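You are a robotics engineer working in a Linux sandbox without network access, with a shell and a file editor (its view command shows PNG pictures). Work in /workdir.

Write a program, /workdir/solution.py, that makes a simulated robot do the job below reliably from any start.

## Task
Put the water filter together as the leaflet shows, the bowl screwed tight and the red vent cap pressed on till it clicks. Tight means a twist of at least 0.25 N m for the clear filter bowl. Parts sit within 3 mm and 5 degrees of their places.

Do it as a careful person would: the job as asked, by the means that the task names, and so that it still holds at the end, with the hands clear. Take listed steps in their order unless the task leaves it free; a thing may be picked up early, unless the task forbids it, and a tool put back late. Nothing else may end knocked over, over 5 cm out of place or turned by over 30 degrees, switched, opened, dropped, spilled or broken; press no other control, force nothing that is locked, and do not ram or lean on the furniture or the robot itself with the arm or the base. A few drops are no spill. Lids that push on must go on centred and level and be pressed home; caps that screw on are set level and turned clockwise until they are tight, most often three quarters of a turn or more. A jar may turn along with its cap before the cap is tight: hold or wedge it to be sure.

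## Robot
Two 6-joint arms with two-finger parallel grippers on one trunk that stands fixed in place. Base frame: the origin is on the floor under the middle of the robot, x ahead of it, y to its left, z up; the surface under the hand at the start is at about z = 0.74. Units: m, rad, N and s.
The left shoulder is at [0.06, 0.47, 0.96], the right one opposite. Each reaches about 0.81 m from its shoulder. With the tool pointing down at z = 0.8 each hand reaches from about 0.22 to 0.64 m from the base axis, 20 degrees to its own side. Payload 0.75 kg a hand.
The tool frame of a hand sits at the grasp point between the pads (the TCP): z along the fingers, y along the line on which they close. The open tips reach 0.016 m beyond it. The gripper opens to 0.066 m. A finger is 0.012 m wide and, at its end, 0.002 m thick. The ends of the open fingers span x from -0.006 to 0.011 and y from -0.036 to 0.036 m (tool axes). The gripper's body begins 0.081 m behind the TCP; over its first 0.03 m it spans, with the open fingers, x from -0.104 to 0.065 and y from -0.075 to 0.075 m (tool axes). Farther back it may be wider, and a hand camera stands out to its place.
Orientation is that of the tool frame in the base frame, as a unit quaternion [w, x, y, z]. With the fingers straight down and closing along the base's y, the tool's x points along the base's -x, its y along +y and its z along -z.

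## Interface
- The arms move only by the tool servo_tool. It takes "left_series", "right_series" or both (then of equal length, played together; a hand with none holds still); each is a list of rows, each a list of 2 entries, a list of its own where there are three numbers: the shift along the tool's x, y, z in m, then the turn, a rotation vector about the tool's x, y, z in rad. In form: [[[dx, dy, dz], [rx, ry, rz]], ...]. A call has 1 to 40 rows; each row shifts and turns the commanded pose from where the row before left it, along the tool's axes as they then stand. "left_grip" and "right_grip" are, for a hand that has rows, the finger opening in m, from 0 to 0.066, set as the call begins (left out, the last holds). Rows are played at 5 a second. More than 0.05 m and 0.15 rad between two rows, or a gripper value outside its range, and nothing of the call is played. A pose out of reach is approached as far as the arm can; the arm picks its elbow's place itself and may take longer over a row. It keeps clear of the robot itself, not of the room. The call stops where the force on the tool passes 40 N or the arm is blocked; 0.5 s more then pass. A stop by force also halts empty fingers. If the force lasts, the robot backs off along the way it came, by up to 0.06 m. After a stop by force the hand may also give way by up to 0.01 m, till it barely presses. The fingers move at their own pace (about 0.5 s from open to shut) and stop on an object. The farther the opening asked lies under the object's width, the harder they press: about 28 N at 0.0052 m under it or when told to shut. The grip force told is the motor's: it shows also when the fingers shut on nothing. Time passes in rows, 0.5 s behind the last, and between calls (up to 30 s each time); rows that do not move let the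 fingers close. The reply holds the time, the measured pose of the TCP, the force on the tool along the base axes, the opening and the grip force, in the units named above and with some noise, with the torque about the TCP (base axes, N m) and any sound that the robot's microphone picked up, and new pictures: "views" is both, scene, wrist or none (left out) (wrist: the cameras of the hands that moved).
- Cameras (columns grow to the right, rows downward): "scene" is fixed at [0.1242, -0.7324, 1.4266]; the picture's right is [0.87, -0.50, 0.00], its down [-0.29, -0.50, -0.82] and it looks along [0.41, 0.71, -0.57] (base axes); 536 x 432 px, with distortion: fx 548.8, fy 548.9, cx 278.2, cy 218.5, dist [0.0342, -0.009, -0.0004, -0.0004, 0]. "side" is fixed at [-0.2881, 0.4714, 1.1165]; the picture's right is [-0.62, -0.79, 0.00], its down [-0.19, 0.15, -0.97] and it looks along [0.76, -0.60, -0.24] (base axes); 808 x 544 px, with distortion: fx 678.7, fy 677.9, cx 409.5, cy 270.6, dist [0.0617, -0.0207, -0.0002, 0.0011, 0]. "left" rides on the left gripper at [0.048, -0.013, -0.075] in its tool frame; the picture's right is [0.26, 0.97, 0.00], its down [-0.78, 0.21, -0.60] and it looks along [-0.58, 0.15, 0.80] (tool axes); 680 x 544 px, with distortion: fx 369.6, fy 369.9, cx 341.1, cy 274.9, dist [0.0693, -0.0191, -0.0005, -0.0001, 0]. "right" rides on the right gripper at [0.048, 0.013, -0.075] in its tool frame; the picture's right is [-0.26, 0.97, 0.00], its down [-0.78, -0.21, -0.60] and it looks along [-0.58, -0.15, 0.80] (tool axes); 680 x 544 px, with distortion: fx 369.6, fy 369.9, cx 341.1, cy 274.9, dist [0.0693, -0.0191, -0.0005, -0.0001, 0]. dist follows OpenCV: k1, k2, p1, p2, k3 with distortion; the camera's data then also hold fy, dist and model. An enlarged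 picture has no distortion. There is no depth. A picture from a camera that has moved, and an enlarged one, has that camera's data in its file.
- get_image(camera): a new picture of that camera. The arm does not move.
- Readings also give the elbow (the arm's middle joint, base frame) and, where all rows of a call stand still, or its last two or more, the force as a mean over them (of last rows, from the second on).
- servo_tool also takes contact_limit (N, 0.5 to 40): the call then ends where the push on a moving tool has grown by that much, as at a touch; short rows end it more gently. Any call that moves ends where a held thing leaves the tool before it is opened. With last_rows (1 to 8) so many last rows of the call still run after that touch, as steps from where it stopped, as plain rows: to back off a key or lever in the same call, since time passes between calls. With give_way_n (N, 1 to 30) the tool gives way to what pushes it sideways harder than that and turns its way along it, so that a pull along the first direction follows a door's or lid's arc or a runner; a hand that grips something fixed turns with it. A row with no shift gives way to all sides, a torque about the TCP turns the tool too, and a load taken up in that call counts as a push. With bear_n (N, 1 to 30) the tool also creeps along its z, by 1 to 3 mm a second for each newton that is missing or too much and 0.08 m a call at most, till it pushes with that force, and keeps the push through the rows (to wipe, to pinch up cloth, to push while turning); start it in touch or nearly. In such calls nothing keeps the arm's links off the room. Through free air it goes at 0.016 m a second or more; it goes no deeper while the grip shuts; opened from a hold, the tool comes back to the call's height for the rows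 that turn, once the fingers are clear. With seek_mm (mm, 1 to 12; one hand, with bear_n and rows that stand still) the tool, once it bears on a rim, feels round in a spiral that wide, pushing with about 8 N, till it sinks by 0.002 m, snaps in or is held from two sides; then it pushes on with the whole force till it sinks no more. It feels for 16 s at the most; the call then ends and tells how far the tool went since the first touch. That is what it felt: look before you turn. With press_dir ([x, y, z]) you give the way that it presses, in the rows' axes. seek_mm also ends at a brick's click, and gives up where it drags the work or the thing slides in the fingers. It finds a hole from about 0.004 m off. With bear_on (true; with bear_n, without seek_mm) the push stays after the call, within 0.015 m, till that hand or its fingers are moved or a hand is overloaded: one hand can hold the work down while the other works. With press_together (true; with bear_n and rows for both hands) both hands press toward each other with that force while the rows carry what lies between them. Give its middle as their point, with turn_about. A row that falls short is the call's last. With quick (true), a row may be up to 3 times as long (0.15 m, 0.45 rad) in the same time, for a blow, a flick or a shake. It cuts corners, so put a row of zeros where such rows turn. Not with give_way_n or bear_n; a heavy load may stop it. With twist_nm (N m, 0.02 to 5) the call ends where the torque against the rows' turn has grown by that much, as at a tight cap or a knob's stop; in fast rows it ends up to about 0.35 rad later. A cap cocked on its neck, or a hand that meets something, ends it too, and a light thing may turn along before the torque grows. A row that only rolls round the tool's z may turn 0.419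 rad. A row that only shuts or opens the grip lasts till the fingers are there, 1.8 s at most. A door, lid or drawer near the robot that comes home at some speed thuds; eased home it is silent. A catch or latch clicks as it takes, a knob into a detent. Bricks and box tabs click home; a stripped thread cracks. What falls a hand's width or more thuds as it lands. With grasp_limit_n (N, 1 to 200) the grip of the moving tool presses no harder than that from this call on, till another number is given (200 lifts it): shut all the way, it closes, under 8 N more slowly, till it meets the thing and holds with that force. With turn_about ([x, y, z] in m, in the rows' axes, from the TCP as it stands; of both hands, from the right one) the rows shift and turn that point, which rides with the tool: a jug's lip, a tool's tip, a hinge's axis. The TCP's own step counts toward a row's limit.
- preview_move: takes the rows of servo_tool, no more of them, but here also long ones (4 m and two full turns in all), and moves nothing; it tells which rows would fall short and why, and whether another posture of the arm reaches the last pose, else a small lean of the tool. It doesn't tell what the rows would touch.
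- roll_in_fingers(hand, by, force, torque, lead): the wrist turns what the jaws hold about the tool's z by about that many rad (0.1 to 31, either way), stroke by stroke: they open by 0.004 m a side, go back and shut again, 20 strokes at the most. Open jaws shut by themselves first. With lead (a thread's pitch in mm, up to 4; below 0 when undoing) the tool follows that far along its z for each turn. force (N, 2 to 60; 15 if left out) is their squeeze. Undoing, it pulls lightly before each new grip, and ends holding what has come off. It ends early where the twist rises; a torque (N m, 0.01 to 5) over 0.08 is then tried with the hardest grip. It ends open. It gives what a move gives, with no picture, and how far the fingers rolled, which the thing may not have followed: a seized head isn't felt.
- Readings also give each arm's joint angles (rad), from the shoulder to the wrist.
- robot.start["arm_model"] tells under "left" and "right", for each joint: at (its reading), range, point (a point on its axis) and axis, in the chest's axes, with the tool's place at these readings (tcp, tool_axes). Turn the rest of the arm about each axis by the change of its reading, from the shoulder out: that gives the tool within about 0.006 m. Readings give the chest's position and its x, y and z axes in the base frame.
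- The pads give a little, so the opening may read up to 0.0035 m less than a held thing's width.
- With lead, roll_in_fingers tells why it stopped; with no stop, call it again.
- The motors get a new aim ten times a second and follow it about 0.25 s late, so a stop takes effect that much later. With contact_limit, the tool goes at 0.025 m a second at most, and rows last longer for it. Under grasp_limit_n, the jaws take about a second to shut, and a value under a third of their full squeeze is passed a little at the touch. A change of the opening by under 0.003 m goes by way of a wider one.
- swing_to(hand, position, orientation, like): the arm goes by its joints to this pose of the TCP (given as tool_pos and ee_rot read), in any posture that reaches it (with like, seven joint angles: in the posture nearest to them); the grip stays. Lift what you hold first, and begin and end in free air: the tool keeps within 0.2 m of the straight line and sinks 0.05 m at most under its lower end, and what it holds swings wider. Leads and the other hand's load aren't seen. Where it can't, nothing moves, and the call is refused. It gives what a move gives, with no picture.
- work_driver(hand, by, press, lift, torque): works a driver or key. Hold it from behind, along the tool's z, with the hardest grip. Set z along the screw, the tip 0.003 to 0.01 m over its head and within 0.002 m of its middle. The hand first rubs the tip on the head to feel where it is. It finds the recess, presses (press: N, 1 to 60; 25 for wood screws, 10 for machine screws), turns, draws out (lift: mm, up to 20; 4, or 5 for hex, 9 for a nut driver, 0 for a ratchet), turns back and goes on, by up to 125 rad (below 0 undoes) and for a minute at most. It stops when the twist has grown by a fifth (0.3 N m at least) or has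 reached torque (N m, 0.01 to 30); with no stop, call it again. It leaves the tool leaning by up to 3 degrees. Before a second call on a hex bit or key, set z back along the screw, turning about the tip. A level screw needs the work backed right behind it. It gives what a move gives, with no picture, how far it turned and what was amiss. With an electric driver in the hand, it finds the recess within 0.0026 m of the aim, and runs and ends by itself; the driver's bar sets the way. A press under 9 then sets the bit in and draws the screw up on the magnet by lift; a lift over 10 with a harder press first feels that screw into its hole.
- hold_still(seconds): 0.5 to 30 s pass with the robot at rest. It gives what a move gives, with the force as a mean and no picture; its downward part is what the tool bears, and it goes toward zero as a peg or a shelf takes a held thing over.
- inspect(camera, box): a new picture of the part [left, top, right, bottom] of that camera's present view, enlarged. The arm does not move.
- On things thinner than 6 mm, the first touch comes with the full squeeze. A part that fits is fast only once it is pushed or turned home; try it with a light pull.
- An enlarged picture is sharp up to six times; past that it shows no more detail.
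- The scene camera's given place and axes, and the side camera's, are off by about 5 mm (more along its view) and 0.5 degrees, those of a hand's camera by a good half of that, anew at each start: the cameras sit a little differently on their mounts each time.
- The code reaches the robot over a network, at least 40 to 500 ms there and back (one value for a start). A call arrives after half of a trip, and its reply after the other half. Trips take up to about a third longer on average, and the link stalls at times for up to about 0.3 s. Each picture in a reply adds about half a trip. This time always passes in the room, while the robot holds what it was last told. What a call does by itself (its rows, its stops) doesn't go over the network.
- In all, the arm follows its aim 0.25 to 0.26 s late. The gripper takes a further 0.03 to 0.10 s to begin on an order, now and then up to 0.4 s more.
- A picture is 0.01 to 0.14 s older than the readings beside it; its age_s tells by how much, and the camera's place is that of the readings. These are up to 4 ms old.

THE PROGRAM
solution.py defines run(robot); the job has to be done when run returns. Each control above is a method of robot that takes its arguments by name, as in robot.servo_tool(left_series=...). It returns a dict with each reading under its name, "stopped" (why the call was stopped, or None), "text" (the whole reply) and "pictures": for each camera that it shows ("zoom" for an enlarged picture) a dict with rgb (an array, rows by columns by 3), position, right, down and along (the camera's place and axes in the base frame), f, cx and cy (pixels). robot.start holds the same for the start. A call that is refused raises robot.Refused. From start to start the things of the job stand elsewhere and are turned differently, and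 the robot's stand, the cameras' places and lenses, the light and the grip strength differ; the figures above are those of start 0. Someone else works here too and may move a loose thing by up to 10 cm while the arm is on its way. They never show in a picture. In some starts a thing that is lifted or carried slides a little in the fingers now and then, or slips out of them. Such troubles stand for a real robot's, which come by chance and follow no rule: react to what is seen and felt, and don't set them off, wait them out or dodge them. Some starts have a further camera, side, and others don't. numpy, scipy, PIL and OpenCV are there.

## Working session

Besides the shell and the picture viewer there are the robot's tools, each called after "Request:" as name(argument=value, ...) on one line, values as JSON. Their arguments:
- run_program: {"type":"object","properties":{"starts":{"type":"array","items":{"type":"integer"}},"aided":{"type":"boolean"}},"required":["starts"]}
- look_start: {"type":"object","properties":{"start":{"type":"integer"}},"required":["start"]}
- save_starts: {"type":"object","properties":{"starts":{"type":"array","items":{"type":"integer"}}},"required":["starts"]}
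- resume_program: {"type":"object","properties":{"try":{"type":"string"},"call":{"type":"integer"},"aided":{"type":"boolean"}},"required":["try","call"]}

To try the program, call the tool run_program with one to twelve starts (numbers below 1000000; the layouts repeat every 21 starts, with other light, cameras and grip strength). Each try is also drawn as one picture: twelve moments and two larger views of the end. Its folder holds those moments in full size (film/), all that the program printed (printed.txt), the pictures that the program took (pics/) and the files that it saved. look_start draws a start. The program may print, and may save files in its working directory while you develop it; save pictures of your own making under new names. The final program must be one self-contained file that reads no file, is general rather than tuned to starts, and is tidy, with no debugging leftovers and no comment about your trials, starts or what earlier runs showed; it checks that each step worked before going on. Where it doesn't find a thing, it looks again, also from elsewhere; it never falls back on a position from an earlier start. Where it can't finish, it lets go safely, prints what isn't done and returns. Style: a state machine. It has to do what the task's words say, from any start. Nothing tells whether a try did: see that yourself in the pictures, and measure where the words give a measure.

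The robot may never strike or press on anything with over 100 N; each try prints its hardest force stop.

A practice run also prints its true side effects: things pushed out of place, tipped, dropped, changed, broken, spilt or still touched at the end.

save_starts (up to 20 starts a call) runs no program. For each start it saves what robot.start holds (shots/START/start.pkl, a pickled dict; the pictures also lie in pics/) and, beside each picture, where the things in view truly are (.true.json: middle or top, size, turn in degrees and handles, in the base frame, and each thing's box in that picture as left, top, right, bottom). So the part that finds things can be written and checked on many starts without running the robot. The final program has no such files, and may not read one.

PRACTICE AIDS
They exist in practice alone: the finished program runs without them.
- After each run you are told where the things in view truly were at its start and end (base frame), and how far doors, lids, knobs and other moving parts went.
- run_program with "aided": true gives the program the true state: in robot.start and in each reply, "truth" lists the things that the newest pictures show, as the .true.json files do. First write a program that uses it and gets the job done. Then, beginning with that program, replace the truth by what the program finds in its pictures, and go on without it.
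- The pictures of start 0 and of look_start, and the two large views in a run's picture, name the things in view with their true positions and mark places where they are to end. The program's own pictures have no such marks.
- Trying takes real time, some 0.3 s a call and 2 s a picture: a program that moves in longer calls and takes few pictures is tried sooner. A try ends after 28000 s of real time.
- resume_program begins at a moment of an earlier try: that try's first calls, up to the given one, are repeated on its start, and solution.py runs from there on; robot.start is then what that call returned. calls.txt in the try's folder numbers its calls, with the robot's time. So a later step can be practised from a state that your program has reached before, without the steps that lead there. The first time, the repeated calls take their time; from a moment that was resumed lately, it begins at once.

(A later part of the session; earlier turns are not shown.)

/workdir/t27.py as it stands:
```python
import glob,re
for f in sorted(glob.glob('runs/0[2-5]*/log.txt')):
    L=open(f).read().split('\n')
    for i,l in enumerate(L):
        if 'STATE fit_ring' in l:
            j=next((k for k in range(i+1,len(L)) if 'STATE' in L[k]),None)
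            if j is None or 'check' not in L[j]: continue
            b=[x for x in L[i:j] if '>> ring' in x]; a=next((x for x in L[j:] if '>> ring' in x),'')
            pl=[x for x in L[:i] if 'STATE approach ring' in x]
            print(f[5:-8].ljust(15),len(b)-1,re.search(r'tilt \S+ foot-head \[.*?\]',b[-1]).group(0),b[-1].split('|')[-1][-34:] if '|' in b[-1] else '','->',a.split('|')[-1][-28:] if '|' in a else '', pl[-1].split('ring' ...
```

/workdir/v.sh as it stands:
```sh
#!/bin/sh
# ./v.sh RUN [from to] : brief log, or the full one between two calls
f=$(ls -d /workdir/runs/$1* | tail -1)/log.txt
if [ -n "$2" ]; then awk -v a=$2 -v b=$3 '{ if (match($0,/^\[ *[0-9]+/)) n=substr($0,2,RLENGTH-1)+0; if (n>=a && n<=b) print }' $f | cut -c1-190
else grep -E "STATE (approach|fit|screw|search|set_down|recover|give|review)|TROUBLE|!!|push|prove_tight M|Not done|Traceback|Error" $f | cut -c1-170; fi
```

```bash
cd /workdir; python3 t27.py | tail -29; ./v.sh 054_start4021 30 200 | grep -v "obs \|>> yellow\|>> green\|>> bowl\|>> cap\|travel\|missing\|cpu" | cut -c1-170 | head -130
```

```text
051_start3006   1 tilt 0.8 foot-head [-0.3  0.6 50.6] [520. -49. 795.] tilt 1 yaw -175.0 -> -51. 774.] tilt 0 yaw -176.0  right cost 0.6 lean 45 side -1 az 25 27 spot
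052_start2020   5 tilt 0.2 foot-head [-0.7 -0.1 51.1]  [570.   1. 795.] tilt 0 yaw 130.0 ->    0. 774.] tilt 0 yaw 130.0  left cost 0.6 lean 45 side 1 az -78 -35 spot
053_start4000   1 tilt 0.4 foot-head [ 0.7  0.7 51.5] [521.   1. 796.] tilt 1 yaw -112.0 ->   1. 774.] tilt 0 yaw -112.0  right cost 0.8 lean 50 side 1 az 34 60 spot 
053_start4001   5 tilt 2.3 foot-head [-1.  -0.1 50.5]  [519.  50. 795.] tilt 2 yaw -68.0 ->   51. 774.] tilt 0 yaw -67.0  left cost 0.6 lean 45 side -1 az -26 -57 spo
053_start4002   1 tilt 0.8 foot-head [-0.6 -0.5 50.8] ) [519.  49. 795.] tilt 1 yaw 23.0 -> .  51. 774.] tilt 0 yaw 22.0  left cost 0.6 lean 45 side -1 az -54 -57 spo
053_start4003   3 tilt 0.3 foot-head [-0.8 -0.  50.5]  [519. 150. 795.] tilt 0 yaw 137.0 ->  150. 774.] tilt 0 yaw 137.0  left cost 0.8 lean 45 side 1 az -33 -12 spot
053_start4004   2 tilt 0.4 foot-head [-0.1  0.1 51.5] ) [520. -49. 796.] tilt 0 yaw 98.0 -> . -50. 774.] tilt 0 yaw 97.0  left cost 0.7 lean 45 side -1 az -89 -48 spo
053_start4005   1 tilt 0.4 foot-head [ 0.5 -0.8 52.1] [520. -51. 796.] tilt 0 yaw -134.0 -> -51. 774.] tilt 0 yaw -134.0  left cost 0.3 lean 45 side -1 az -45 -55 spo
053_start4006   1 tilt 0.5 foot-head [-0.5  0.5 48.7] [519.  50. 793.] tilt 0 yaw -106.0 ->  50. 774.] tilt 0 yaw -107.0  left cost 1.9 lean 50 side -1 az -26 -94 spo
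053_start4007   1 tilt 0.6 foot-head [ 0.7  0.6 51.6] ) [521. -49. 796.] tilt 1 yaw 61.0 -> . -51. 774.] tilt 0 yaw 65.0  right cost 0.6 lean 45 side -1 az 32 27 spot
053_start4008   2 tilt 0.4 foot-head [-0.3  0.3 50.5]  474. -261.  795.] tilt 0 yaw 23.0 -> -262.  774.] tilt 0 yaw 23.0  right cost 1.1 lean 45 side -1 az 33 11 spot
053_start4009   1 tilt 0.5 foot-head [ 0.1 -0.2 50.1] ) [520.  50. 794.] tilt 1 yaw -3.0 -> .  50. 774.] tilt 0 yaw -2.0  right cost 0.7 lean 45 side 1 az 76 55 spot 
053_start4010   2 tilt 0.2 foot-head [-0.4 -0.6 51.8]  [520.  50. 796.] tilt 0 yaw 168.0 ->   51. 774.] tilt 0 yaw 168.0  left cost 0.6 lean 45 side -1 az -32 -57 spo
054_start4012   3 tilt 0.3 foot-head [-0.8  0.5 51.3] ) [519. -50. 795.] tilt 0 yaw 80.0 ->  -50. 788.] tilt 11 yaw 81.0  left cost 0.6 lean 45 side 1 az -40 -41 spot
054_start4012   2 tilt 0.4 foot-head [ 0.8 -0.2 51.4] ) [521. -50. 796.] tilt 1 yaw 52.0 -> . -50. 774.] tilt 0 yaw 47.0  right cost 0.8 lean 40 side -1 az 49 35 spot
054_start4014   3 tilt 0.3 foot-head [-0.4 -0.7 50.2] [520. -51. 794.] tilt 1 yaw -176.0 -> -50. 774.] tilt 0 yaw -176.0  right cost 0.6 lean 45 side -1 az 25 27 spot
054_start4015   4 tilt 0.3 foot-head [-1.  -0.2 52.5]  [569.   0. 797.] tilt 0 yaw 121.0 ->    0. 774.] tilt 0 yaw 119.0  right cost 0.7 lean 45 side -1 az 19 35 spot
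054_start4016   3 tilt 0.2 foot-head [ 0.  -0.  51.5]  [520. -50. 796.] tilt 0 yaw -82.0 ->  -50. 774.] tilt 0 yaw -82.0  left cost 0.8 lean 45 side -1 az -23 -55 spo
054_start4017   1 tilt 0.4 foot-head [-0.3  1.1 51.5] ) [570. -99. 796.] tilt 0 yaw -2.0 -> -101.  774.] tilt 0 yaw -1.0  right cost 0.9 lean 45 side 1 az 66 50 spot 
054_start4018   2 tilt 0.4 foot-head [ 0.1  0.5 51.8] [520. -49. 796.] tilt 1 yaw -158.0 -> -50. 774.] tilt 0 yaw -157.0  left cost 4.5 lean 50 side 1 az -40 -93 spot
054_start4019   1 tilt 0.4 foot-head [-0.5  1.  51.2]  [519.   1. 796.] tilt 0 yaw 115.0 ->    1. 774.] tilt 0 yaw 115.0  left cost 0.5 lean 45 side -1 az -36 -60 spo
054_start4020   1 tilt 0.9 foot-head [ 0.1 -0.4 50.7]  [570.  50. 795.] tilt 1 yaw 115.0 ->   50. 774.] tilt 0 yaw 115.0  left cost 0.5 lean 45 side -1 az -26 -54 spo
054_start4021   2 tilt 0.5 foot-head [-0.5  0.9 51.4] [519.   1. 796.] tilt 1 yaw -146.0 ->  1. 790.] tilt 14 yaw -146.0  right cost 0.8 lean 40 side 1 az 47 45 spot 
054_start4021   1 tilt 0.6 foot-head [ 0.1  1.  51.4] [520.   1. 796.] tilt 1 yaw -105.0 ->  1. 789.] tilt 13 yaw -106.0  right cost 1.0 lean 45 side 1 az 51 60 spot 
054_start4021   3 tilt 0.3 foot-head [-0.2 -1.  52.2]  [520.  -1. 796.] tilt 0 yaw -79.0 ->  -1. 789.] tilt 15 yaw -79.0  right cost 1.5 lean 45 side -1 az 35 23 spot
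054_start4021   1 tilt 0.2 foot-head [ 1.  -0.6 50.1]  [521.   0. 794.] tilt 0 yaw -26.0 ->    0. 774.] tilt 0 yaw -24.0  right cost 2.1 lean 45 side 1 az 35 75 spot 
054_start4022   1 tilt 0.5 foot-head [-0.4  0.6 51.4]  [520.  50. 796.] tilt 0 yaw -66.0 ->   50. 774.] tilt 0 yaw -66.0  left cost 0.6 lean 45 side -1 az -37 -57 spo
054_start4023   1 tilt 0.2 foot-head [-0.3  0.4 50.8] ) [519.  50. 795.] tilt 0 yaw 17.0 -> .  51. 774.] tilt 0 yaw 17.0  right cost 0.5 lean 40 side -1 az 59 48 spot
054_start4024   2 tilt 0.6 foot-head [ 0.4  0.9 51.1]  [520. 151. 795.] tilt 0 yaw 136.0 ->  149. 774.] tilt 0 yaw 135.0  left cost 0.8 lean 45 side 1 az -33 -12 spot
[ 30  91.0]    mv right to [540. -20. 822.] err [-1.3  1.  -1. ] deg [-0.   0.1  0.2] b [0.7 1.4 2. ] F [ 1  0 -1] M [ 0.01  0.1  -0.02] op 1.8/33
[ 31  93.7]    mv right to [540. -21. 822.] err [ 0.1 -1.6 -1.1] deg [-0.2  0.3  0.2] b [1.  0.2 1.5] F [-5 -4 -2] M [ 0.18 -0.31 -0.03] op 1.8/33
[ 32  96.3]    mv right to [540. -20. 822.] err [-0.7 -0.2 -0.8] deg [-0.3 -0.1  0. ] b [0.6 1.  1.3] F [-3 -2 -2] M [ 0.02 -0.16 -0.03] op 1.8/32
[ 33  99.2]    mv right to [540. -21. 813.] err [ 0.9 -1.3  0. ] deg [ 0.  -0.  -0.2] b [0.6 0.7 1.1] F [ 2  1 -2] M [-0.14  0.35 -0.01] op 1.8/33
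[ 35 100.0]   >> ring est [524.5   1.  796. ] tilt 0.3 foot-head [ 1.6 -0.5 51.9] | true(35) [522.   0. 796.] tilt 0 yaw -146.0
[ 36 104.6]    mv right to [539. -20. 813.] err [-0.8  0.1 -0.5] deg [-0.3 -0.  -0. ] b [-0.   0.8  1.1] F [-4 -3 -3] M [ 0.16 -0.27 -0.01] op 1.8/33
[ 38 105.5]   >> ring est [522.4   2.3 795.4] tilt 0.5 foot-head [-0.5  0.9 51.4] | true(38) [519.   1. 796.] tilt 1 yaw -146.0
[ 41 111.5]    mv right to [513. -49. 859.] err [ 0.3 -0.4 -0.4] deg [-0.1  0.1  0. ] b [-0.   0.8  1.1] F [ 3  3 -2] M [-0.14  0.12  0.05] op 17.7/0
[ 41 111.5] STATE check ring right 
[ 43 112.3]   >> ring est [522.9   1.5 773.5] tilt 0.0 foot-head [-0.   0.  29.4] | true(43) [520.   1. 790.] tilt 14 yaw -146.0
[ 43 112.3] TROUBLE in check the black seal ring is not seen in its place
[ 43 112.3] PRINT Setback: the black seal ring is not seen in its place.
[ 43 112.3] STATE recover ring right 
[ 45 117.0]    mv right to [513. -49. 889.] err [ 0.9 -0.2  0.3] deg [-0.2 -0.1 -0. ] b [-0.   0.8  1.1] F [8 8 0] M [-0.23  0.16  0.08] op 17.7/0
[ 46 120.7]    mv right to [ 330. -330. 1000.] err [0.5 0.  0.4] deg [-0.4 -0.2  0.1] b [0. 0. 0.] F [-1  1 -2] M [-0.04 -0.32 -0.06] op 17.7/0
[ 47 122.1] STATE review ring right 
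[ 51 122.1]   >> ring est [522.8   2.2 789.2] tilt 14.3 foot-head [ 0.1 -0.  45.2] | true(51) [520.   1. 790.] tilt 14 yaw -146.0
[ 51 122.1] STATE approach ring right cost 5.9 lean 50 side 1 az 22 51 spot (array([ 0.32, -0.14,  0.74]), 0)
[ 52 144.3]    mv right to [484. -43. 850.] err [-0.9  1.2  0.5] deg [-0.1 -0.1  0.1] b [0. 0. 0.] F [-1 -2 -1] M [0.19 0.02 0.34] op 17.7/0
[ 54 148.3]    mv right to [505. -34. 831.] err [ 0.3 -0.7 -0.3] deg [-0.   0.3  0.1] b [0. 0. 0.] F [-3 -4  0] M [ 0.12 -0.01  0.2 ] op 17.7/0
[ 56 151.9]    mv right to [526. -25. 812.] err [ 0.2 -0.6 -0.1] deg [ 0.1  0.4 -0.1] b [-0.2  0.3  0.2] F [-1 -1  0] M [ 0.07 -0.03  0.17] op 17.7/0
[ 56 151.9]   >> ring est [522.7   2.1 789.7] tilt 14.0 foot-head [-0.5 -0.3 45.7] | true(56) [520.   1. 790.] tilt 14 yaw -146.0
[ 56 151.9] STATE lift ring right 
[ 58 155.0]    mv right to [528. -26. 843.] err [-0.  -0.6 -2.3] deg [-0.1  0.1 -0. ] b [-0.2  0.5  0.1] F [ 1  1 -2] M [-0.29 -0.12 -0.19] op 2.3/33
[ 59 155.9]   >> ring est [522.9   1.2 822.8] tilt 3.5 foot-head [-0.4 -0.4 78.7] | true(59) [520.   1. 823.] tilt 4 yaw -145.0
[ 59 155.9] STATE set_down ring right 
[ 60 160.3]    mv right to [528. -26. 916.] err [ 0.  -0.6 -0.5] deg [ 0.   0.1 -0.3] b [-0.2  0.5  0.1] F [ 6  6 -1] M [-0.07  0.12 -0.15] op 2.3/33
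[ 61 165.9]    mv right to [ 338. -163.  791.] err [1.  0.3 0.6] deg [ 0.  -0.2 -0.1] b [0. 0. 0.] F [ 0 -1 -1] M [ 0.27 -0.23  0.12] op 2.3/33
[ 62 166.7]   >> ring est [ 321.4 -139.9  775. ] tilt 0.6 foot-head [-201.9 -141.2   31. ] | true(62) [ 319. -141.  775.] tilt 1 yaw -116.0
[ 63 169.9]    mv right to [ 338. -162.  768.] err [ 1.8  0.6 -0.6] deg [-0.  -0.3 -0.2] b [0. 0. 0.] F [-1  1 -2] M [-0.07  0.09 -0.13] op 2.3/33
[ 64 171.9]    mv right to [ 337. -162.  759.] err [2.8 1.3 2. ] deg [-0.  -0.4  0.3] b [-0.9 -0.3  0.3] F [-2  0  5] M [-0.27  0.25 -0.13] op 2.3/33
[ 67 176.7]    mv right to [ 313. -199.  799.] err [ 1.3 -1.  -3.2] deg [-0.4  0.4  0. ] b [-0.9 -0.3  0.3] F [ 2 -1 -7] M [-0.03  0.06  0.08] op 18.2/0
[ 68 177.5] STATE survey ring right 
[ 72 179.9]   >> ring est [ 321.7 -138.5  744. ] tilt 0.0 foot-head [-201.5 -139.7   -0.1] | true(72) [ 319. -140.  744.] tilt 0 yaw -116.0
[ 72 179.9] STATE choose None None 
[ 72 179.9] STATE examine_fallen None None 
[ 75 179.9]   >> ring est [ 321.4 -137.7  744. ] tilt 0.0 foot-head [-201.7 -139.5   -0.1] | true(75) [ 319. -140.  744.] tilt 0 yaw -116.0
[ 75 179.9] STATE choose None None 
[ 75 179.9] STATE approach ring right cost 1.0 lean 45 side 1 az 51 60 spot False
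[ 76 201.0]    mv right to [ 313. -193.  803.] err [ 1.3 -0.3 -0.5] deg [-0.1 -0.1 -0.2] b [0. 0. 0.] F [ 0  0 -2] M [-0.09  0.06  0.02] op 18.2/0
[ 78 204.9]    mv right to [ 326. -176.  782.] err [2.7 1.3 1. ] deg [ 0.  -0.1 -0.3] b [0. 0. 0.] F [1 1 3] M [-0.26  0.21 -0.09] op 18.2/0
[ 79 207.6]    mv right to [ 325. -177.  781.] err [1.8 2.1 0.4] deg [-0.1  0.  -0. ] b [-1.3 -0.6 -0.5] F [1 1 1] M [-0.28  0.23 -0.13] op 18.2/0
[ 81 211.4]    mv right to [ 338. -161.  760.] err [ 1.6  1.3 -0. ] deg [-0.2  0.1 -0.2] b [-1.6 -1.4 -0.5] F [ 1  2 -1] M [-0.24  0.19 -0.09] op 18.2/0
[ 81 211.4]   >> ring est [ 321.4 -137.6  744. ] tilt 0.0 foot-head [-201.6 -139.4   -0.1] | true(81) [ 319. -140.  744.] tilt 0 yaw -116.0
[ 81 211.4] STATE lift ring right 
[ 83 214.5]    mv right to [ 340. -158.  792.] err [ 1.2 -0.7 -1.2] deg [-0.3  0.  -0.2] b [-1.6 -1.3 -0.2] F [ 1  0 -3] M [-0.32  0.19  0.08] op 2.5/33
[ 84 215.4]   >> ring est [ 322.9 -137.4  775.2] tilt 2.2 foot-head [-200.2 -139.1   31.1] | true(84) [ 321. -139.  776.] tilt 2 yaw -115.0
[ 84 215.4] STATE carry ring right 
[ 85 218.7]    mv right to [509. -77. 911.] err [ 0.7 -1.5  0.2] deg [-0.1 -0.1 -0.2] b [0. 0. 0.] F [-4 -2 -2] M [-0.01 -0.2  -0.08] op 2.5/33
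[ 86 219.5]   >> ring est [489.4 -60.3 895. ] tilt 0.3 foot-head [-33.6 -62.2 151. ] | true(86) [487. -61. 896.] tilt 0 yaw -106.0
[ 87 222.3]    mv right to [544. -16. 909.] err [ 0.1 -0.5 -0. ] deg [-0.2  0.   0.2] b [0. 0. 0.] F [-1  0 -2] M [-0.04 -0.07 -0.04] op 2.3/33
[ 89 223.2]   >> ring est [523.    1.4 892.7] tilt 0.2 foot-head [  0.   -0.5 148.6] | true(89) [520.   0. 893.] tilt 1 yaw -105.0
[ 89 223.2] STATE fit_ring ring right 
[ 90 227.6]    mv right to [544. -16. 823.] err [-0.4  0.3 -0.5] deg [-0.2  0.   0.3] b [-0.   0.3  0. ] F [-1  1 -2] M [ 0.15 -0.22 -0.23] op 2.3/33
[ 92 228.4]   >> ring est [523.    2.2 806.4] tilt 0.5 foot-head [ 0.1  0.3 62.3] | true(92) [520.   1. 807.] tilt 1 yaw -105.0
[ 93 231.9]    mv right to [544. -16. 820.] err [ 0.3 -0.4  0.7] deg [ 0.  -0.3  0.3] b [0.2 0.1 0.3] F [ 2  1 -1] M [-0.08  0.02  0.11] op 2.3/33
[ 94 234.8]    mv right to [544. -16. 811.] err [0.2 0.7 0.8] deg [-0.1 -0.2  0.5] b [-0.   0.3 -0.2] F [ 3  2 -1] M [-0.11  0.05  0.1 ] op 2.3/33
[ 96 235.6]   >> ring est [523.1   2.8 795.5] tilt 0.6 foot-head [ 0.1  1.  51.4] | true(96) [520.   1. 796.] tilt 1 yaw -105.0
[ 99 241.7]    mv right to [522. -52. 855.] err [ 1.5 -0.7 -0.5] deg [-0.  -0.2  0.1] b [-0.   0.3 -0.2] F [ 5  2 -1] M [-0.13  0.18  0.3 ] op 18.4/0
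[ 99 241.7] STATE check ring right 
[101 242.5]   >> ring est [523.    1.8 773.5] tilt 0.0 foot-head [-0.   0.  29.4] | true(101) [520.   1. 789.] tilt 13 yaw -106.0
[101 242.5] TROUBLE in check the black seal ring is not seen in its place
[101 242.5] PRINT Setback: the black seal ring is not seen in its place.
[101 242.5] STATE recover ring right 
[103 247.3]    mv right to [524. -53. 885.] err [ 0.4 -0.3  0.4] deg [ 0.1 -0.1  0. ] b [-0.   0.3 -0.2] F [ 1  0 -2] M [ 0.07 -0.08 -0.13] op 18.4/0
[104 251.0]    mv right to [ 330. -330. 1000.] err [ 0.9 -0.3  1.1] deg [-0.  -0.2 -0.1] b [0. 0. 0.] F [ 2  1 -1] M [ 0.16 -0.22 -0.08] op 18.4/0
[105 252.5] STATE review ring right 
[109 252.5]   >> ring est [523.    2.5 788.5] tilt 13.1 foot-head [ 0.1 -0.2 44.5] | true(109) [520.   1. 789.] tilt 13 yaw -106.0
[109 252.5] STATE approach bowl left cost 0.5 lean 30 side 1 az -32 -59 spot (array([ 0.38, -0.08,  0.74]), 0)
[110 285.9]    mv left to [406.  70. 888.] err [-1.  -0.6  0.2] deg [ 0. -0. -0.] b [0. 0. 0.] F [ 2 -3  0] M [0.24 0.13 0.07] op 66.0/0
[112 290.0]    mv left to [417.  63. 867.] err [ 0.6 -0.8  0.6] deg [-0.1  0.1  0.1] b [0. 0. 0.] F [ 3 -6  0] M [0.22 0.07 0.06] op 66.0/0
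[114 294.3]    mv left to [452.  41. 793.] err [ 0.5 -0.1  0.3] deg [0.  0.1 0.1] b [-0.3  0.4 -0.3] F [ 3 -4 -2] M [0.24 0.17 0.18] op 66.0/0
[114 294.3] STATE lift bowl left 
[116 297.9]    mv left to [453.  40. 823.] err [-0.9  0.3 -2.1] deg [ 0.1  0.1 -0.1] b [-0.4  0.2 -0.3] F [ 1  0 -2] M [-0.07  0.09  0.04] op 58.0/33
[117 298.7] STATE set_down bowl left 
[118 301.6]    mv left to [381. -80. 824.] err [-1.3  0.  -1.1] deg [0.3 0.3 0.1] b [0. 0. 0.] F [ 3 -6 -2] M [0.26 0.07 0.01] op 58.0/33
[120 305.8]    mv left to [380. -80. 802.] err [ 0.   0.7 -1.9] deg [0.2 0.2 0.1] b [0. 0. 0.] F [-2  6 -2] M [-0.34 -0.1  -0.01] op 58.0/33
[121 307.6]    mv left to [380. -81. 793.] err [-0.3 -0.3  1.3] deg [-0.  -0.  -0.2] b [-0.  -0.4  0.9] F [ 1 -2  0] M [ 0.26  0.16 -0.03] op 58.0/33
[124 312.7]    mv left to [360. -45. 863.] err [ 0.8 -0.3  0.7] deg [-0.1 -0.1  0.1] b [-0.  -0.4  0.9] F [ 4 -8 -1] M [0.27 0.17 0.06] op 66.0/0
[125 313.6] STATE survey bowl left 
[129 315.9]   >> ring est [523.1   2.5 788.2] tilt 12.7 foot-head [ 0.1 -0.1 44.2] | true(129) [520.   1. 789.] tilt 13 yaw -106.0
[129 315.9] STATE choose None None 
[129 315.9] STATE examine_fallen None None 
[132 315.9]   >> ring est [522.7   2.2 788.6] tilt 13.2 foot-head [-0.2 -0.4 44.6] | true(132) [520.   1. 789.] tilt 13 yaw -106.0
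[132 315.9] STATE approach ring right cost 6.2 lean 50 side 1 az 0 35 spot (array([ 0.44, -0.2 ,  0.74]), 0)
[133 339.4]    mv left to [ 330.  330. 1000.] err [ 0.5 -0.8  2.1] deg [ 0.2 -0.1 -0.2] b [0. 0. 0.] F [ 1 -2 -1] M [ 0.02 -0.28  0.03] op 66.0/0
[134 344.6]    mv right to [469. -25. 849.] err [ 0.8 -1.6 -0.1] deg [-0.1  0.1 -0.3] b [0. 0. 0.] F [-3 -6 -1] M [ 0.2  -0.04  0.33] op 17.9/0
[136 348.4]    mv right to [492. -25. 830.] err [0.3 0.  0.1] deg [-0.4 -0.  -0.1] b [0. 0. 0.] F [-2 -3 -1] M [ 0.21 -0.06  0.36] op 17.9/0
[138 352.3]    mv right to [515. -24. 810.] err [ 1.2 -0.5  0.8] deg [ 0.2  0.  -0.6] b [-0.1 -0.  -0.1] F [ 4  6 -1] M [-0.07  0.01 -0.17] op 17.9/0
[138 352.3]   >> ring est [522.9   2.3 788.5] tilt 12.8 foot-head [-0.1 -0.2 44.5] | true(138) [520.   1. 789.] tilt 13 yaw -106.0
[138 352.3] STATE lift ring right 
[140 355.1]    !! servo_tool ['stopped in row 5 (right hand): the force on the tool passed its limit at 40 N (the readings are from after the']
[140 355.1]    mv right to [518. -26. 841.] err [ -0.1   1.3 -21.7] deg [ 0.3  0.8 -0. ] b [-0.7  0.2 -0.4] F [ 1  0 -1] M [-0.12  0.08 -0.38] op 2.3/33
[140 355.1] TROUBLE in lift the right hand is held back
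[140 355.1] PRINT Setback: the right hand is held back.
[140 355.1] STATE recover ring right 
[140 355.1] STATE put_back ring right 
[140 355.1] STATE set_down ring right 
[141 360.1]    mv right to [517. -25. 912.] err [ 0.3  1.4 14.4] deg [ 0.9 -0.6  0.1] b [-0.7  0.2 -0.4] F [ 0  1 -1] M [ 0.05  0.11 -0.03] op 1.8/34
[143 366.4]    mv right to [ 453. -227.  790.] err [ 1.4 -0.2 -0.1] deg [-0.1 -0.2  0. ] b [0. 0. 0.] F [-1  0  0] M [-0.05  0.11 -0.04] op 1.8/33
[144 367.2]   >> ring est [ 442.1 -201.5  771.9] tilt 4.9 foot-head [ -81.1 -203.4   27.8] | true(144) [ 439. -203.  773.] tilt 5 yaw -66.0
[145 370.6]    mv right to [ 451. -227.  769.] err [0.3 0.2 0.1] deg [-0.2 -0.1  0.1] b [0. 0. 0.] F [-3  0  3] M [-0.19  0.27 -0.12] op 1.8/33
[146 372.7]    mv right to [ 451. -227.  759.] err [2.6 0.7 1.4] deg [ 0.1 -0.2 -0.2] b [-0.2 -0.1 -0. ] F [-2  0  3] M [-0.11  0.19 -0.09] op 1.8/33
[149 377.6]    mv right to [ 414. -255.  795.] err [ 1.2 -0.2 -1.1] deg [ 0.1  0.  -0.4] b [-0.2 -0.1 -0. ] F [ 3  1 -2] M [-0.19  0.26  0.08] op 17.7/0
[150 378.4] STATE survey ring right 
[154 380.7]   >> ring est [ 442.1 -199.8  744. ] tilt 0.0 foot-head [ -80.9 -201.5   -0.1] | true(154) [ 440. -202.  744.] tilt 0 yaw -66.0
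[154 380.7] STATE choose None None 
[154 380.7] STATE examine_fallen None None 
[157 380.7]   >> ring est [ 442.1 -199.4  744. ] tilt 0.0 foot-head [ -80.8 -201.4   -0.1] | true(157) [ 440. -202.  744.] tilt 0 yaw -66.0
[157 380.7] STATE choose None None 
[157 380.7] STATE approach ring right cost 1.5 lean 45 side -1 az 35 23 spot False
[158 394.1]    mv right to [ 386. -205.  803.] err [ 1.3  1.8 -1. ] deg [ 0.2 -0.2 -0. ] b [0. 0. 0.] F [ 1  2 -5] M [ 0.1  -0.2  -0.08] op 17.7/0
[160 398.1]    mv right to [ 404. -193.  782.] err [2.1 0.8 0.5] deg [ 0.2 -0.2 -0.3] b [0. 0. 0.] F [ 0  0 -2] M [ 0.07 -0.09 -0.12] op 17.7/0
[161 400.7]    mv right to [ 403. -193.  782.] err [1.  1.7 1.2] deg [-0.  -0.1  0.2] b [-1.  -0.4 -0.3] F [1 2 0] M [-0.13  0.32 -0.09] op 17.7/0
[163 404.5]    mv right to [ 420. -182.  760.] err [1.5 0.4 0.7] deg [-0.  -0.  -0.1] b [-1.  -1.  -0.7] F [0 0 0] M [-0.14  0.13  0.11] op 17.7/0
[163 404.5]   >> ring est [ 442.  -199.6  744. ] tilt 0.0 foot-head [ -80.9 -201.5   -0.1] | true(163) [ 440. -202.  744.] tilt 0 yaw -66.0
[163 404.5] STATE lift ring right 
[165 407.6]    mv right to [ 422. -181.  791.] err [ 0.4 -0.7 -2.4] deg [-0.2  0.3 -0.4] b [-1.2 -0.7 -0.7] F [ 2  0 -3] M [-0.18  0.22  0.08] op 2.3/33
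[166 408.4]   >> ring est [ 442.3 -199.8  773. ] tilt 0.2 foot-head [ -80.6 -201.8   28.9] | true(166) [ 441. -202.  773.] tilt 1 yaw -67.0
[166 408.4] STATE carry ring right 
[167 413.2]    mv right to [443.  -3. 911.] err [-1.4 -0.2 -0.2] deg [-0.   0.3 -0. ] b [0. 0. 0.] F [-1 -1 -2] M [0.07 0.   0.11] op 2.3/33
[168 414.1]   >> ring est [456.8 -25.6 894.5] tilt 0.5 foot-head [-66.1 -27.6 150.4] | true(168) [455. -28. 895.] tilt 0 yaw -79.0
[169 416.9]    mv right to [508.  24. 909.] err [ 0.8 -1.2 -0.1] deg [ 0.   0.3 -0.2] b [0. 0. 0.] F [-4 -6 -3] M [ 0.21 -0.23  0.2 ] op 2.3/33
[171 417.7]   >> ring est [523.9   1.  892.6] tilt 0.3 foot-head [  1.   -1.  148.5] | true(171) [521.  -1. 893.] tilt 0 yaw -79.0
[171 417.7] STATE fit_ring ring right 
[172 421.9]    mv right to [507.  25. 823.] err [-0.3  0.2  0.2] deg [ 0.2  0.3 -0.1] b [-0.3  0.6  0.1] F [-5 -8  0] M [ 0.29 -0.01  0.16] op 2.3/33
[174 422.7]   >> ring est [523.2   2.3 807.5] tilt 0.2 foot-head [ 0.3  0.4 63.4] | true(174) [520.   1. 808.] tilt 0 yaw -79.0
[175 425.9]    mv right to [507.  25. 819.] err [-1.7  0.4 -2. ] deg [-0.3  0.1  0.2] b [0.  0.2 0. ] F [-4 -5 -2] M [ 0.25 -0.13  0.3 ] op 2.3/33
[176 428.8]    mv right to [508.  24. 820.] err [ 0.1  0.4 -0.3] deg [0.3 0.1 0. ] b [ 0.8 -0.1  1. ] F [ 4  8 -3] M [-0.25  0.07 -0.21] op 2.3/33
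[177 431.4]    mv right to [508.  24. 819.] err [-0.9 -0.5 -2.3] deg [-0.   0.3 -0. ] b [ 0.4 -0.3  0.7] F [ 2  1 -1] M [-0.09  0.13 -0.16] op 2.3/33
```

```bash
cd /workdir && ./v.sh 054_start4012 30 75 | grep -v "obs \|>> yellow\|>> green\|>> bowl\|>> cap\|travel\|missing" | cut -c1-170; ./v.sh 054_start4015 235 255 | cut -c1-170
```

```text
[ 30  79.2]   >> ring est [520.1 -49.4 795.7] tilt 0.2 foot-head [ 1.3  0.7 51.7] | true(30) [521. -49. 796.] tilt 0 yaw 81.0
[ 31  83.4]    mv left to [498. -67. 812.] err [-0.8  0.4 -0.1] deg [ 0.4 -0.3 -0.3] b [0.1 0.2 0.8] F [-3  5 -1] M [-0.07 -0.23 -0.17] op 2.4/31
[ 33  84.2]   >> ring est [517.9 -49.4 795.4] tilt 0.3 foot-head [-0.8  0.5 51.3] | true(33) [519. -50. 795.] tilt 0 yaw 80.0
[ 36  89.7]    mv left to [465. -39. 855.] err [-0.2 -0.6 -0.9] deg [-0.2 -0.2 -0.2] b [0.1 0.2 0.8] F [ 3 -4 -2] M [0.03 0.15 0.07] op 18.4/0
[ 36  89.7] STATE check ring left 
[ 38  90.5]   >> ring est [518.7 -49.8 773.4] tilt 0.0 foot-head [-0.  -0.  29.4] | true(38) [520. -50. 788.] tilt 11 yaw 81.0
[ 38  90.5] TROUBLE in check the black seal ring is not seen in its place
[ 38  90.5] PRINT Setback: the black seal ring is not seen in its place.
[ 38  90.5] STATE recover ring left 
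[ 40  94.9]    mv left to [465. -40. 885.] err [-0.5  0.7 -1.1] deg [0.1 0.2 0.1] b [0.1 0.2 0.8] F [ 1 -1 -1] M [0.13 0.15 0.1 ] op 18.4/0
[ 41  99.0]    mv left to [ 330.  330. 1000.] err [ 0.3 -0.3  0.7] deg [ 0.1 -0.3 -0.3] b [0. 0. 0.] F [-1 -1 -1] M [ 0.1  -0.14  0.05] op 18.4/0
[ 42 100.5] STATE review ring left 
[ 46 100.5]    recognise ring True cpu 6.5
[ 46 100.5] TROUBLE in review no hand can get at the black seal ring where it has come to rest
[ 46 100.5] PRINT Setback: no hand can get at the black seal ring where it has come to rest.
[ 46 100.5] STATE recover None None 
[ 46 100.5] STATE survey None None 
[ 50 119.3]   >> ring est [518.6 -49.7 787.3] tilt 10.5 foot-head [ 0.1 -0.5 43.3] | true(50) [520. -50. 788.] tilt 11 yaw 81.0
[ 50 119.3] STATE choose None None 
[ 50 119.3] cpu 0.0
[ 50 119.3] STATE examine_fallen None None 
[ 54 119.3]    recognise ring True cpu 8.4
[ 54 119.3]   >> ring est [519.1 -49.3 787.6] tilt 11.0 foot-head [ 0.5 -0.2 43.7] | true(54) [520. -50. 788.] tilt 11 yaw 81.0
[ 54 119.3] cpu 18.8
[ 54 119.3] STATE approach ring right cost 6.6 lean 40 side 1 az 64 56 spot (array([0.42, 0.08, 0.74]), 0)
[ 55 144.3]    mv right to [ 525. -100.  856.] err [1.2 0.8 2.6] deg [ 0.  -0.5  0.1] b [0. 0. 0.] F [ 8  4 -1] M [-0.11  0.22  0.22] op 17.6/0
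[ 57 148.3]    mv right to [533. -83. 833.] err [ 0.6 -1.  -0.1] deg [-0.1  0.  -0.2] b [0. 0. 0.] F [-2 -1 -1] M [ 0.12 -0.24 -0.27] op 17.6/0
[ 59 151.9]    mv right to [541. -65. 810.] err [ 1.1 -1.   1.1] deg [-0.1  0.1 -0.2] b [-0.3  0.5  0. ] F [-6 -3 -1] M [ 0.11 -0.29 -0.25] op 17.6/0
[ 59 151.9]   >> ring est [519.  -49.2 787.4] tilt 10.8 foot-head [ 0.4  0.  43.5] | true(59) [520. -50. 788.] tilt 11 yaw 81.0
[ 59 151.9] STATE lift ring right 
[ 61 154.9]    mv right to [542. -65. 841.] err [1.1 0.3 0.4] deg [ 0.1 -0.3  0. ] b [-0.7  0.7 -0.5] F [ 3  3 -2] M [ 0.09 -0.21 -0.19] op 2.4/31
[ 62 155.7]   >> ring est [520.  -49.4 821.1] tilt 3.9 foot-head [ 0.9  0.  77.1] | true(62) [521. -49. 821.] tilt 4 yaw 79.0
[ 62 155.7] STATE set_down ring right 
[ 63 160.0]    mv right to [543. -65. 918.] err [ 0.6 -0.3 -0.1] deg [-0.1 -0.2 -0.1] b [-0.7  0.7 -0.5] F [9 6 0] M [-0.22  0.23  0.21] op 2.4/31
[ 64 163.9]    mv right to [441.  60. 792.] err [-0.7 -1.2 -1.4] deg [-0.2  0.1  0.2] b [0. 0. 0.] F [ 1  1 -1] M [-0.16  0.11  0.08] op 2.4/31
[ 65 164.7]   >> ring est [419.3  79.3 772.9] tilt 0.9 foot-head [-100.1  128.9   28.9] | true(65) [420.  80. 774.] tilt 1 yaw 71.0
[ 66 167.6]    mv right to [441.  60. 770.] err [0.4 0.8 1.4] deg [-0.1  0.1  0.1] b [0. 0. 0.] F [-1 -1 -1] M [ 0.17 -0.21 -0.05] op 2.4/31
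[ 67 169.7]    mv right to [441.  60. 760.] err [-0.2 -0.1  1.6] deg [-0.  -0.1 -0.3] b [-0.2 -0.4 -0.7] F [-5 -6  1] M [ 0.31 -0.16 -0.12] op 2.4/31
[ 70 174.4]    mv right to [421.  27. 808.] err [ 0.5  0.1 -1.2] deg [ 0.  -0.1  0. ] b [-0.2 -0.4 -0.7] F [ 3  4 -3] M [-0.01  0.05 -0.03] op 18.4/0
[ 71 175.2] STATE survey ring right 
[ 75 177.2]   >> ring est [419.7  81.  744. ] tilt 0.0 foot-head [-99.7 130.7  -0.1] | true(75) [420.  81. 744.] tilt 0 yaw 70.0
[ 75 177.2] STATE choose None None 
[ 75 177.2] cpu 0.0
[ 75 177.2] STATE examine_fallen None None 
[235 569.3]      obs head scene ok sup 0.75 n 24 sur 0.1 d(mm) [ 0.  -0.  -0.1] rot 0.0
[235 569.3]      obs head right ok sup 0.88 n 30 sur 0.5 d(mm) [-0.  -0.2 -0.2] rot 0.0
[235 569.3]      obs head left ok sup 0.86 n 37 sur 0.6 d(mm) [ 0.1 -0.1  0.1] rot 0.0
[235 569.3]      obs head side ok sup 0.94 n 17 sur 0.1 d(mm) [ 0.1 -0.2 -0.1] rot 0.0
[235 569.3]      obs cap scene ok sup 1.00 n 15 sur 0.5 d(mm) [0.4 0.2 0.4] rot 0.0
[235 569.3]      obs cap side ok sup 1.00 n 30 sur 0.1 d(mm) [0.1 0.1 0.1] rot 0.0
[235 569.3]   >> cap est [449.5 330.2 748.5] tilt 0.0 foot-head [-119.9  328.4   -0. ] | true(235) [450. 329. 748.] tilt 0 yaw 8.0
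[235 569.3] missing [] cpu 0.5
[235 569.3] STATE choose None None 
[235 569.3] cpu 0.6
[235 569.3] STATE approach cap left cost 0.8 lean 45 side 1 az -19 -42 spot False
[236 574.7]    mv left to [405. 346. 804.] err [ 4.4 -2.1  0.9] deg [-0.1 -0.4 -0.6] b [0. 0. 0.] F [-1 -1  2] M [0.02 0.12 0.13] op 39.9/0
[236 574.7]    travel left q [-0.36  0.28  2.56  0.02 -0.5  -0.03] op 39.9 cpu 0.1
[237 575.6]      obs cap left ok sup 1.00 n 45 sur 1.3 d(mm) [0.4 0.5 0.5] rot 0.0
[238 578.5]    mv left to [425. 339. 783.] err [5.6 1.7 1. ] deg [ 0.  -0.6 -0.1] b [0. 0. 0.] F [2 0 3] M [ 0.14  0.31 -0.09] op 39.9/0
[239 580.3]    mv left to [422. 339. 782.] err [5.9 0.4 1.4] deg [ 0.  -0.7 -0.4] b [-2.8 -0.9 -0.5] F [ 3 -1 -1] M [0.02 0.15 0.  ] op 39.9/0
[240 583.2]    mv left to [421. 339. 782.] err [ 5.8 -0.3  0.9] deg [-0.  -0.6 -0.5] b [-4.4 -0.6 -1. ] F [ 2 -1  2] M [0.1  0.33 0.13] op 39.9/0
[241 584.0]      obs cap left ok sup 1.00 n 52 sur 0.9 d(mm) [-0.4  0.2  0.2] rot 0.0
[242 586.9]    mv left to [440. 332. 761.] err [ 4.8 -0.2  0. ] deg [-0.1 -0.5 -0.3] b [-5.  -0.2 -0.9] F [-3 -1  2] M [0.09 0.25 0.12] op 39.9/0
[242 586.9]   >> cap est [449.5 330.6 748.6] tilt 0.0 foot-head [-120.   328.8    0. ] | true(242) [447. 241. 748.] tilt 0 yaw 5.0
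[242 586.9] STATE lift cap left 
[243 588.1] TROUBLE in lift the fingers did not close on the red vent cap
[243 588.1] PRINT Setback: the fingers did not close on the red vent cap.
[243 588.1] STATE recover cap left 
[245 591.7]    mv left to [447. 331. 792.] err [ 1.9  0.1 -3.5] deg [ 0.3 -0.2 -0.7] b [-4.9  0.  -0.5] F [-2  0 -4] M [-0.13 -0.23  0.09] op 39.9/0
[246 595.0]    mv left to [ 330.  330. 1000.] err [ 1.4  2.5 -0.2] deg [ 0.  -0.5 -0.4] b [0. 0. 0.] F [1 0 0] M [ 0.05  0.19 -0.03] op 39.9/0
[246 595.0]    travel left q [-0.36 -0.35  2.18 -0.2   1.02  0.65] op 39.9 cpu 0.1
[247 596.3] STATE survey cap left 
[251 598.3]      obs head scene ok sup 0.81 n 25 sur 0.1 d(mm) [-0.  -0.  -0.1] rot 0.0
[251 598.3]      obs head right ok sup 0.91 n 31 sur 0.5 d(mm) [-0.  -0.2 -0.2] rot 0.0
[251 598.3]      obs head left ok sup 0.94 n 32 sur 0.8 d(mm) [-0.4 -0.2 -0.1] rot 0.0
[251 598.3]      obs head side ok sup 0.94 n 17 sur 0.1 d(mm) [ 0.1 -0.2 -0. ] rot 0.0
[251 598.3]      obs cap scene NO sup 0.00 n 0 sur 0.0 d(mm) [0. 0. 0.] rot 0.0
[251 598.3]      obs cap left NO sup 0.00 n 0 sur 0.0 d(mm) [0. 0. 0.] rot 0.0
[251 598.3]      obs cap side NO sup 0.00 n 0 sur 0.0 d(mm) [0. 0. 0.] rot 0.0
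[251 598.3]      obs cap left ok sup 1.00 n 30 sur 0.0 d(mm) [0. 0. 0.] rot 0.0
[251 598.3]      obs cap scene ok sup 1.00 n 30 sur 0.1 d(mm) [0.1 0.  0. ] rot 0.0
[251 598.3]      obs cap left ok sup 1.00 n 30 sur 0.0 d(mm) [-0. -0.  0.] rot 0.0
[251 598.3]      obs cap side ok sup 1.00 n 30 sur 0.1 d(mm) [0.1 0.1 0.1] rot 0.0
[251 598.3]   >> cap est [446.  242.  748.5] tilt 0.0 foot-head [-123.4  240.3   -0. ] | true(251) [447. 241. 748.] tilt 0 yaw 5.0
[251 598.3] missing [] cpu 1.4
[251 598.3] STATE choose None None 
[251 598.3] cpu 0.7
[251 598.3] STATE approach cap left cost 0.8 lean 45 side 1 az -30 -42 spot False
[252 604.2]    mv left to [405. 266. 804.] err [ 2.3  1.  -0.9] deg [ 0.  -0.3 -0.6] b [0. 0. 0.] F [ 0 -2 -2] M [0.07 0.23 0.11] op 39.9/0
[252 604.2]    travel left q [-0.54  0.33  2.45  0.04 -0.44 -0.03] op 39.9 cpu 0.1
[253 605.1]      obs cap left ok sup 1.00 n 44 sur 0.7 d(mm) [-0.5  0.7  0.1] rot 0.0
[254 607.9]    mv left to [423. 256. 783.] err [3.6 0.4 0.2] deg [-0.  -0.6 -0.6] b [0. 0. 0.] F [-1  0 -2] M [-0.09 -0.13  0.11] op 39.9/0
[255 610.6]    mv left to [421. 256. 783.] err [ 3.7 -0.7 -0.8] deg [ 0.1 -0.3 -0.5] b [-1.8 -0.2 -0.1] F [0 0 0] M [0.06 0.17 0.11] op 39.9/0
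```

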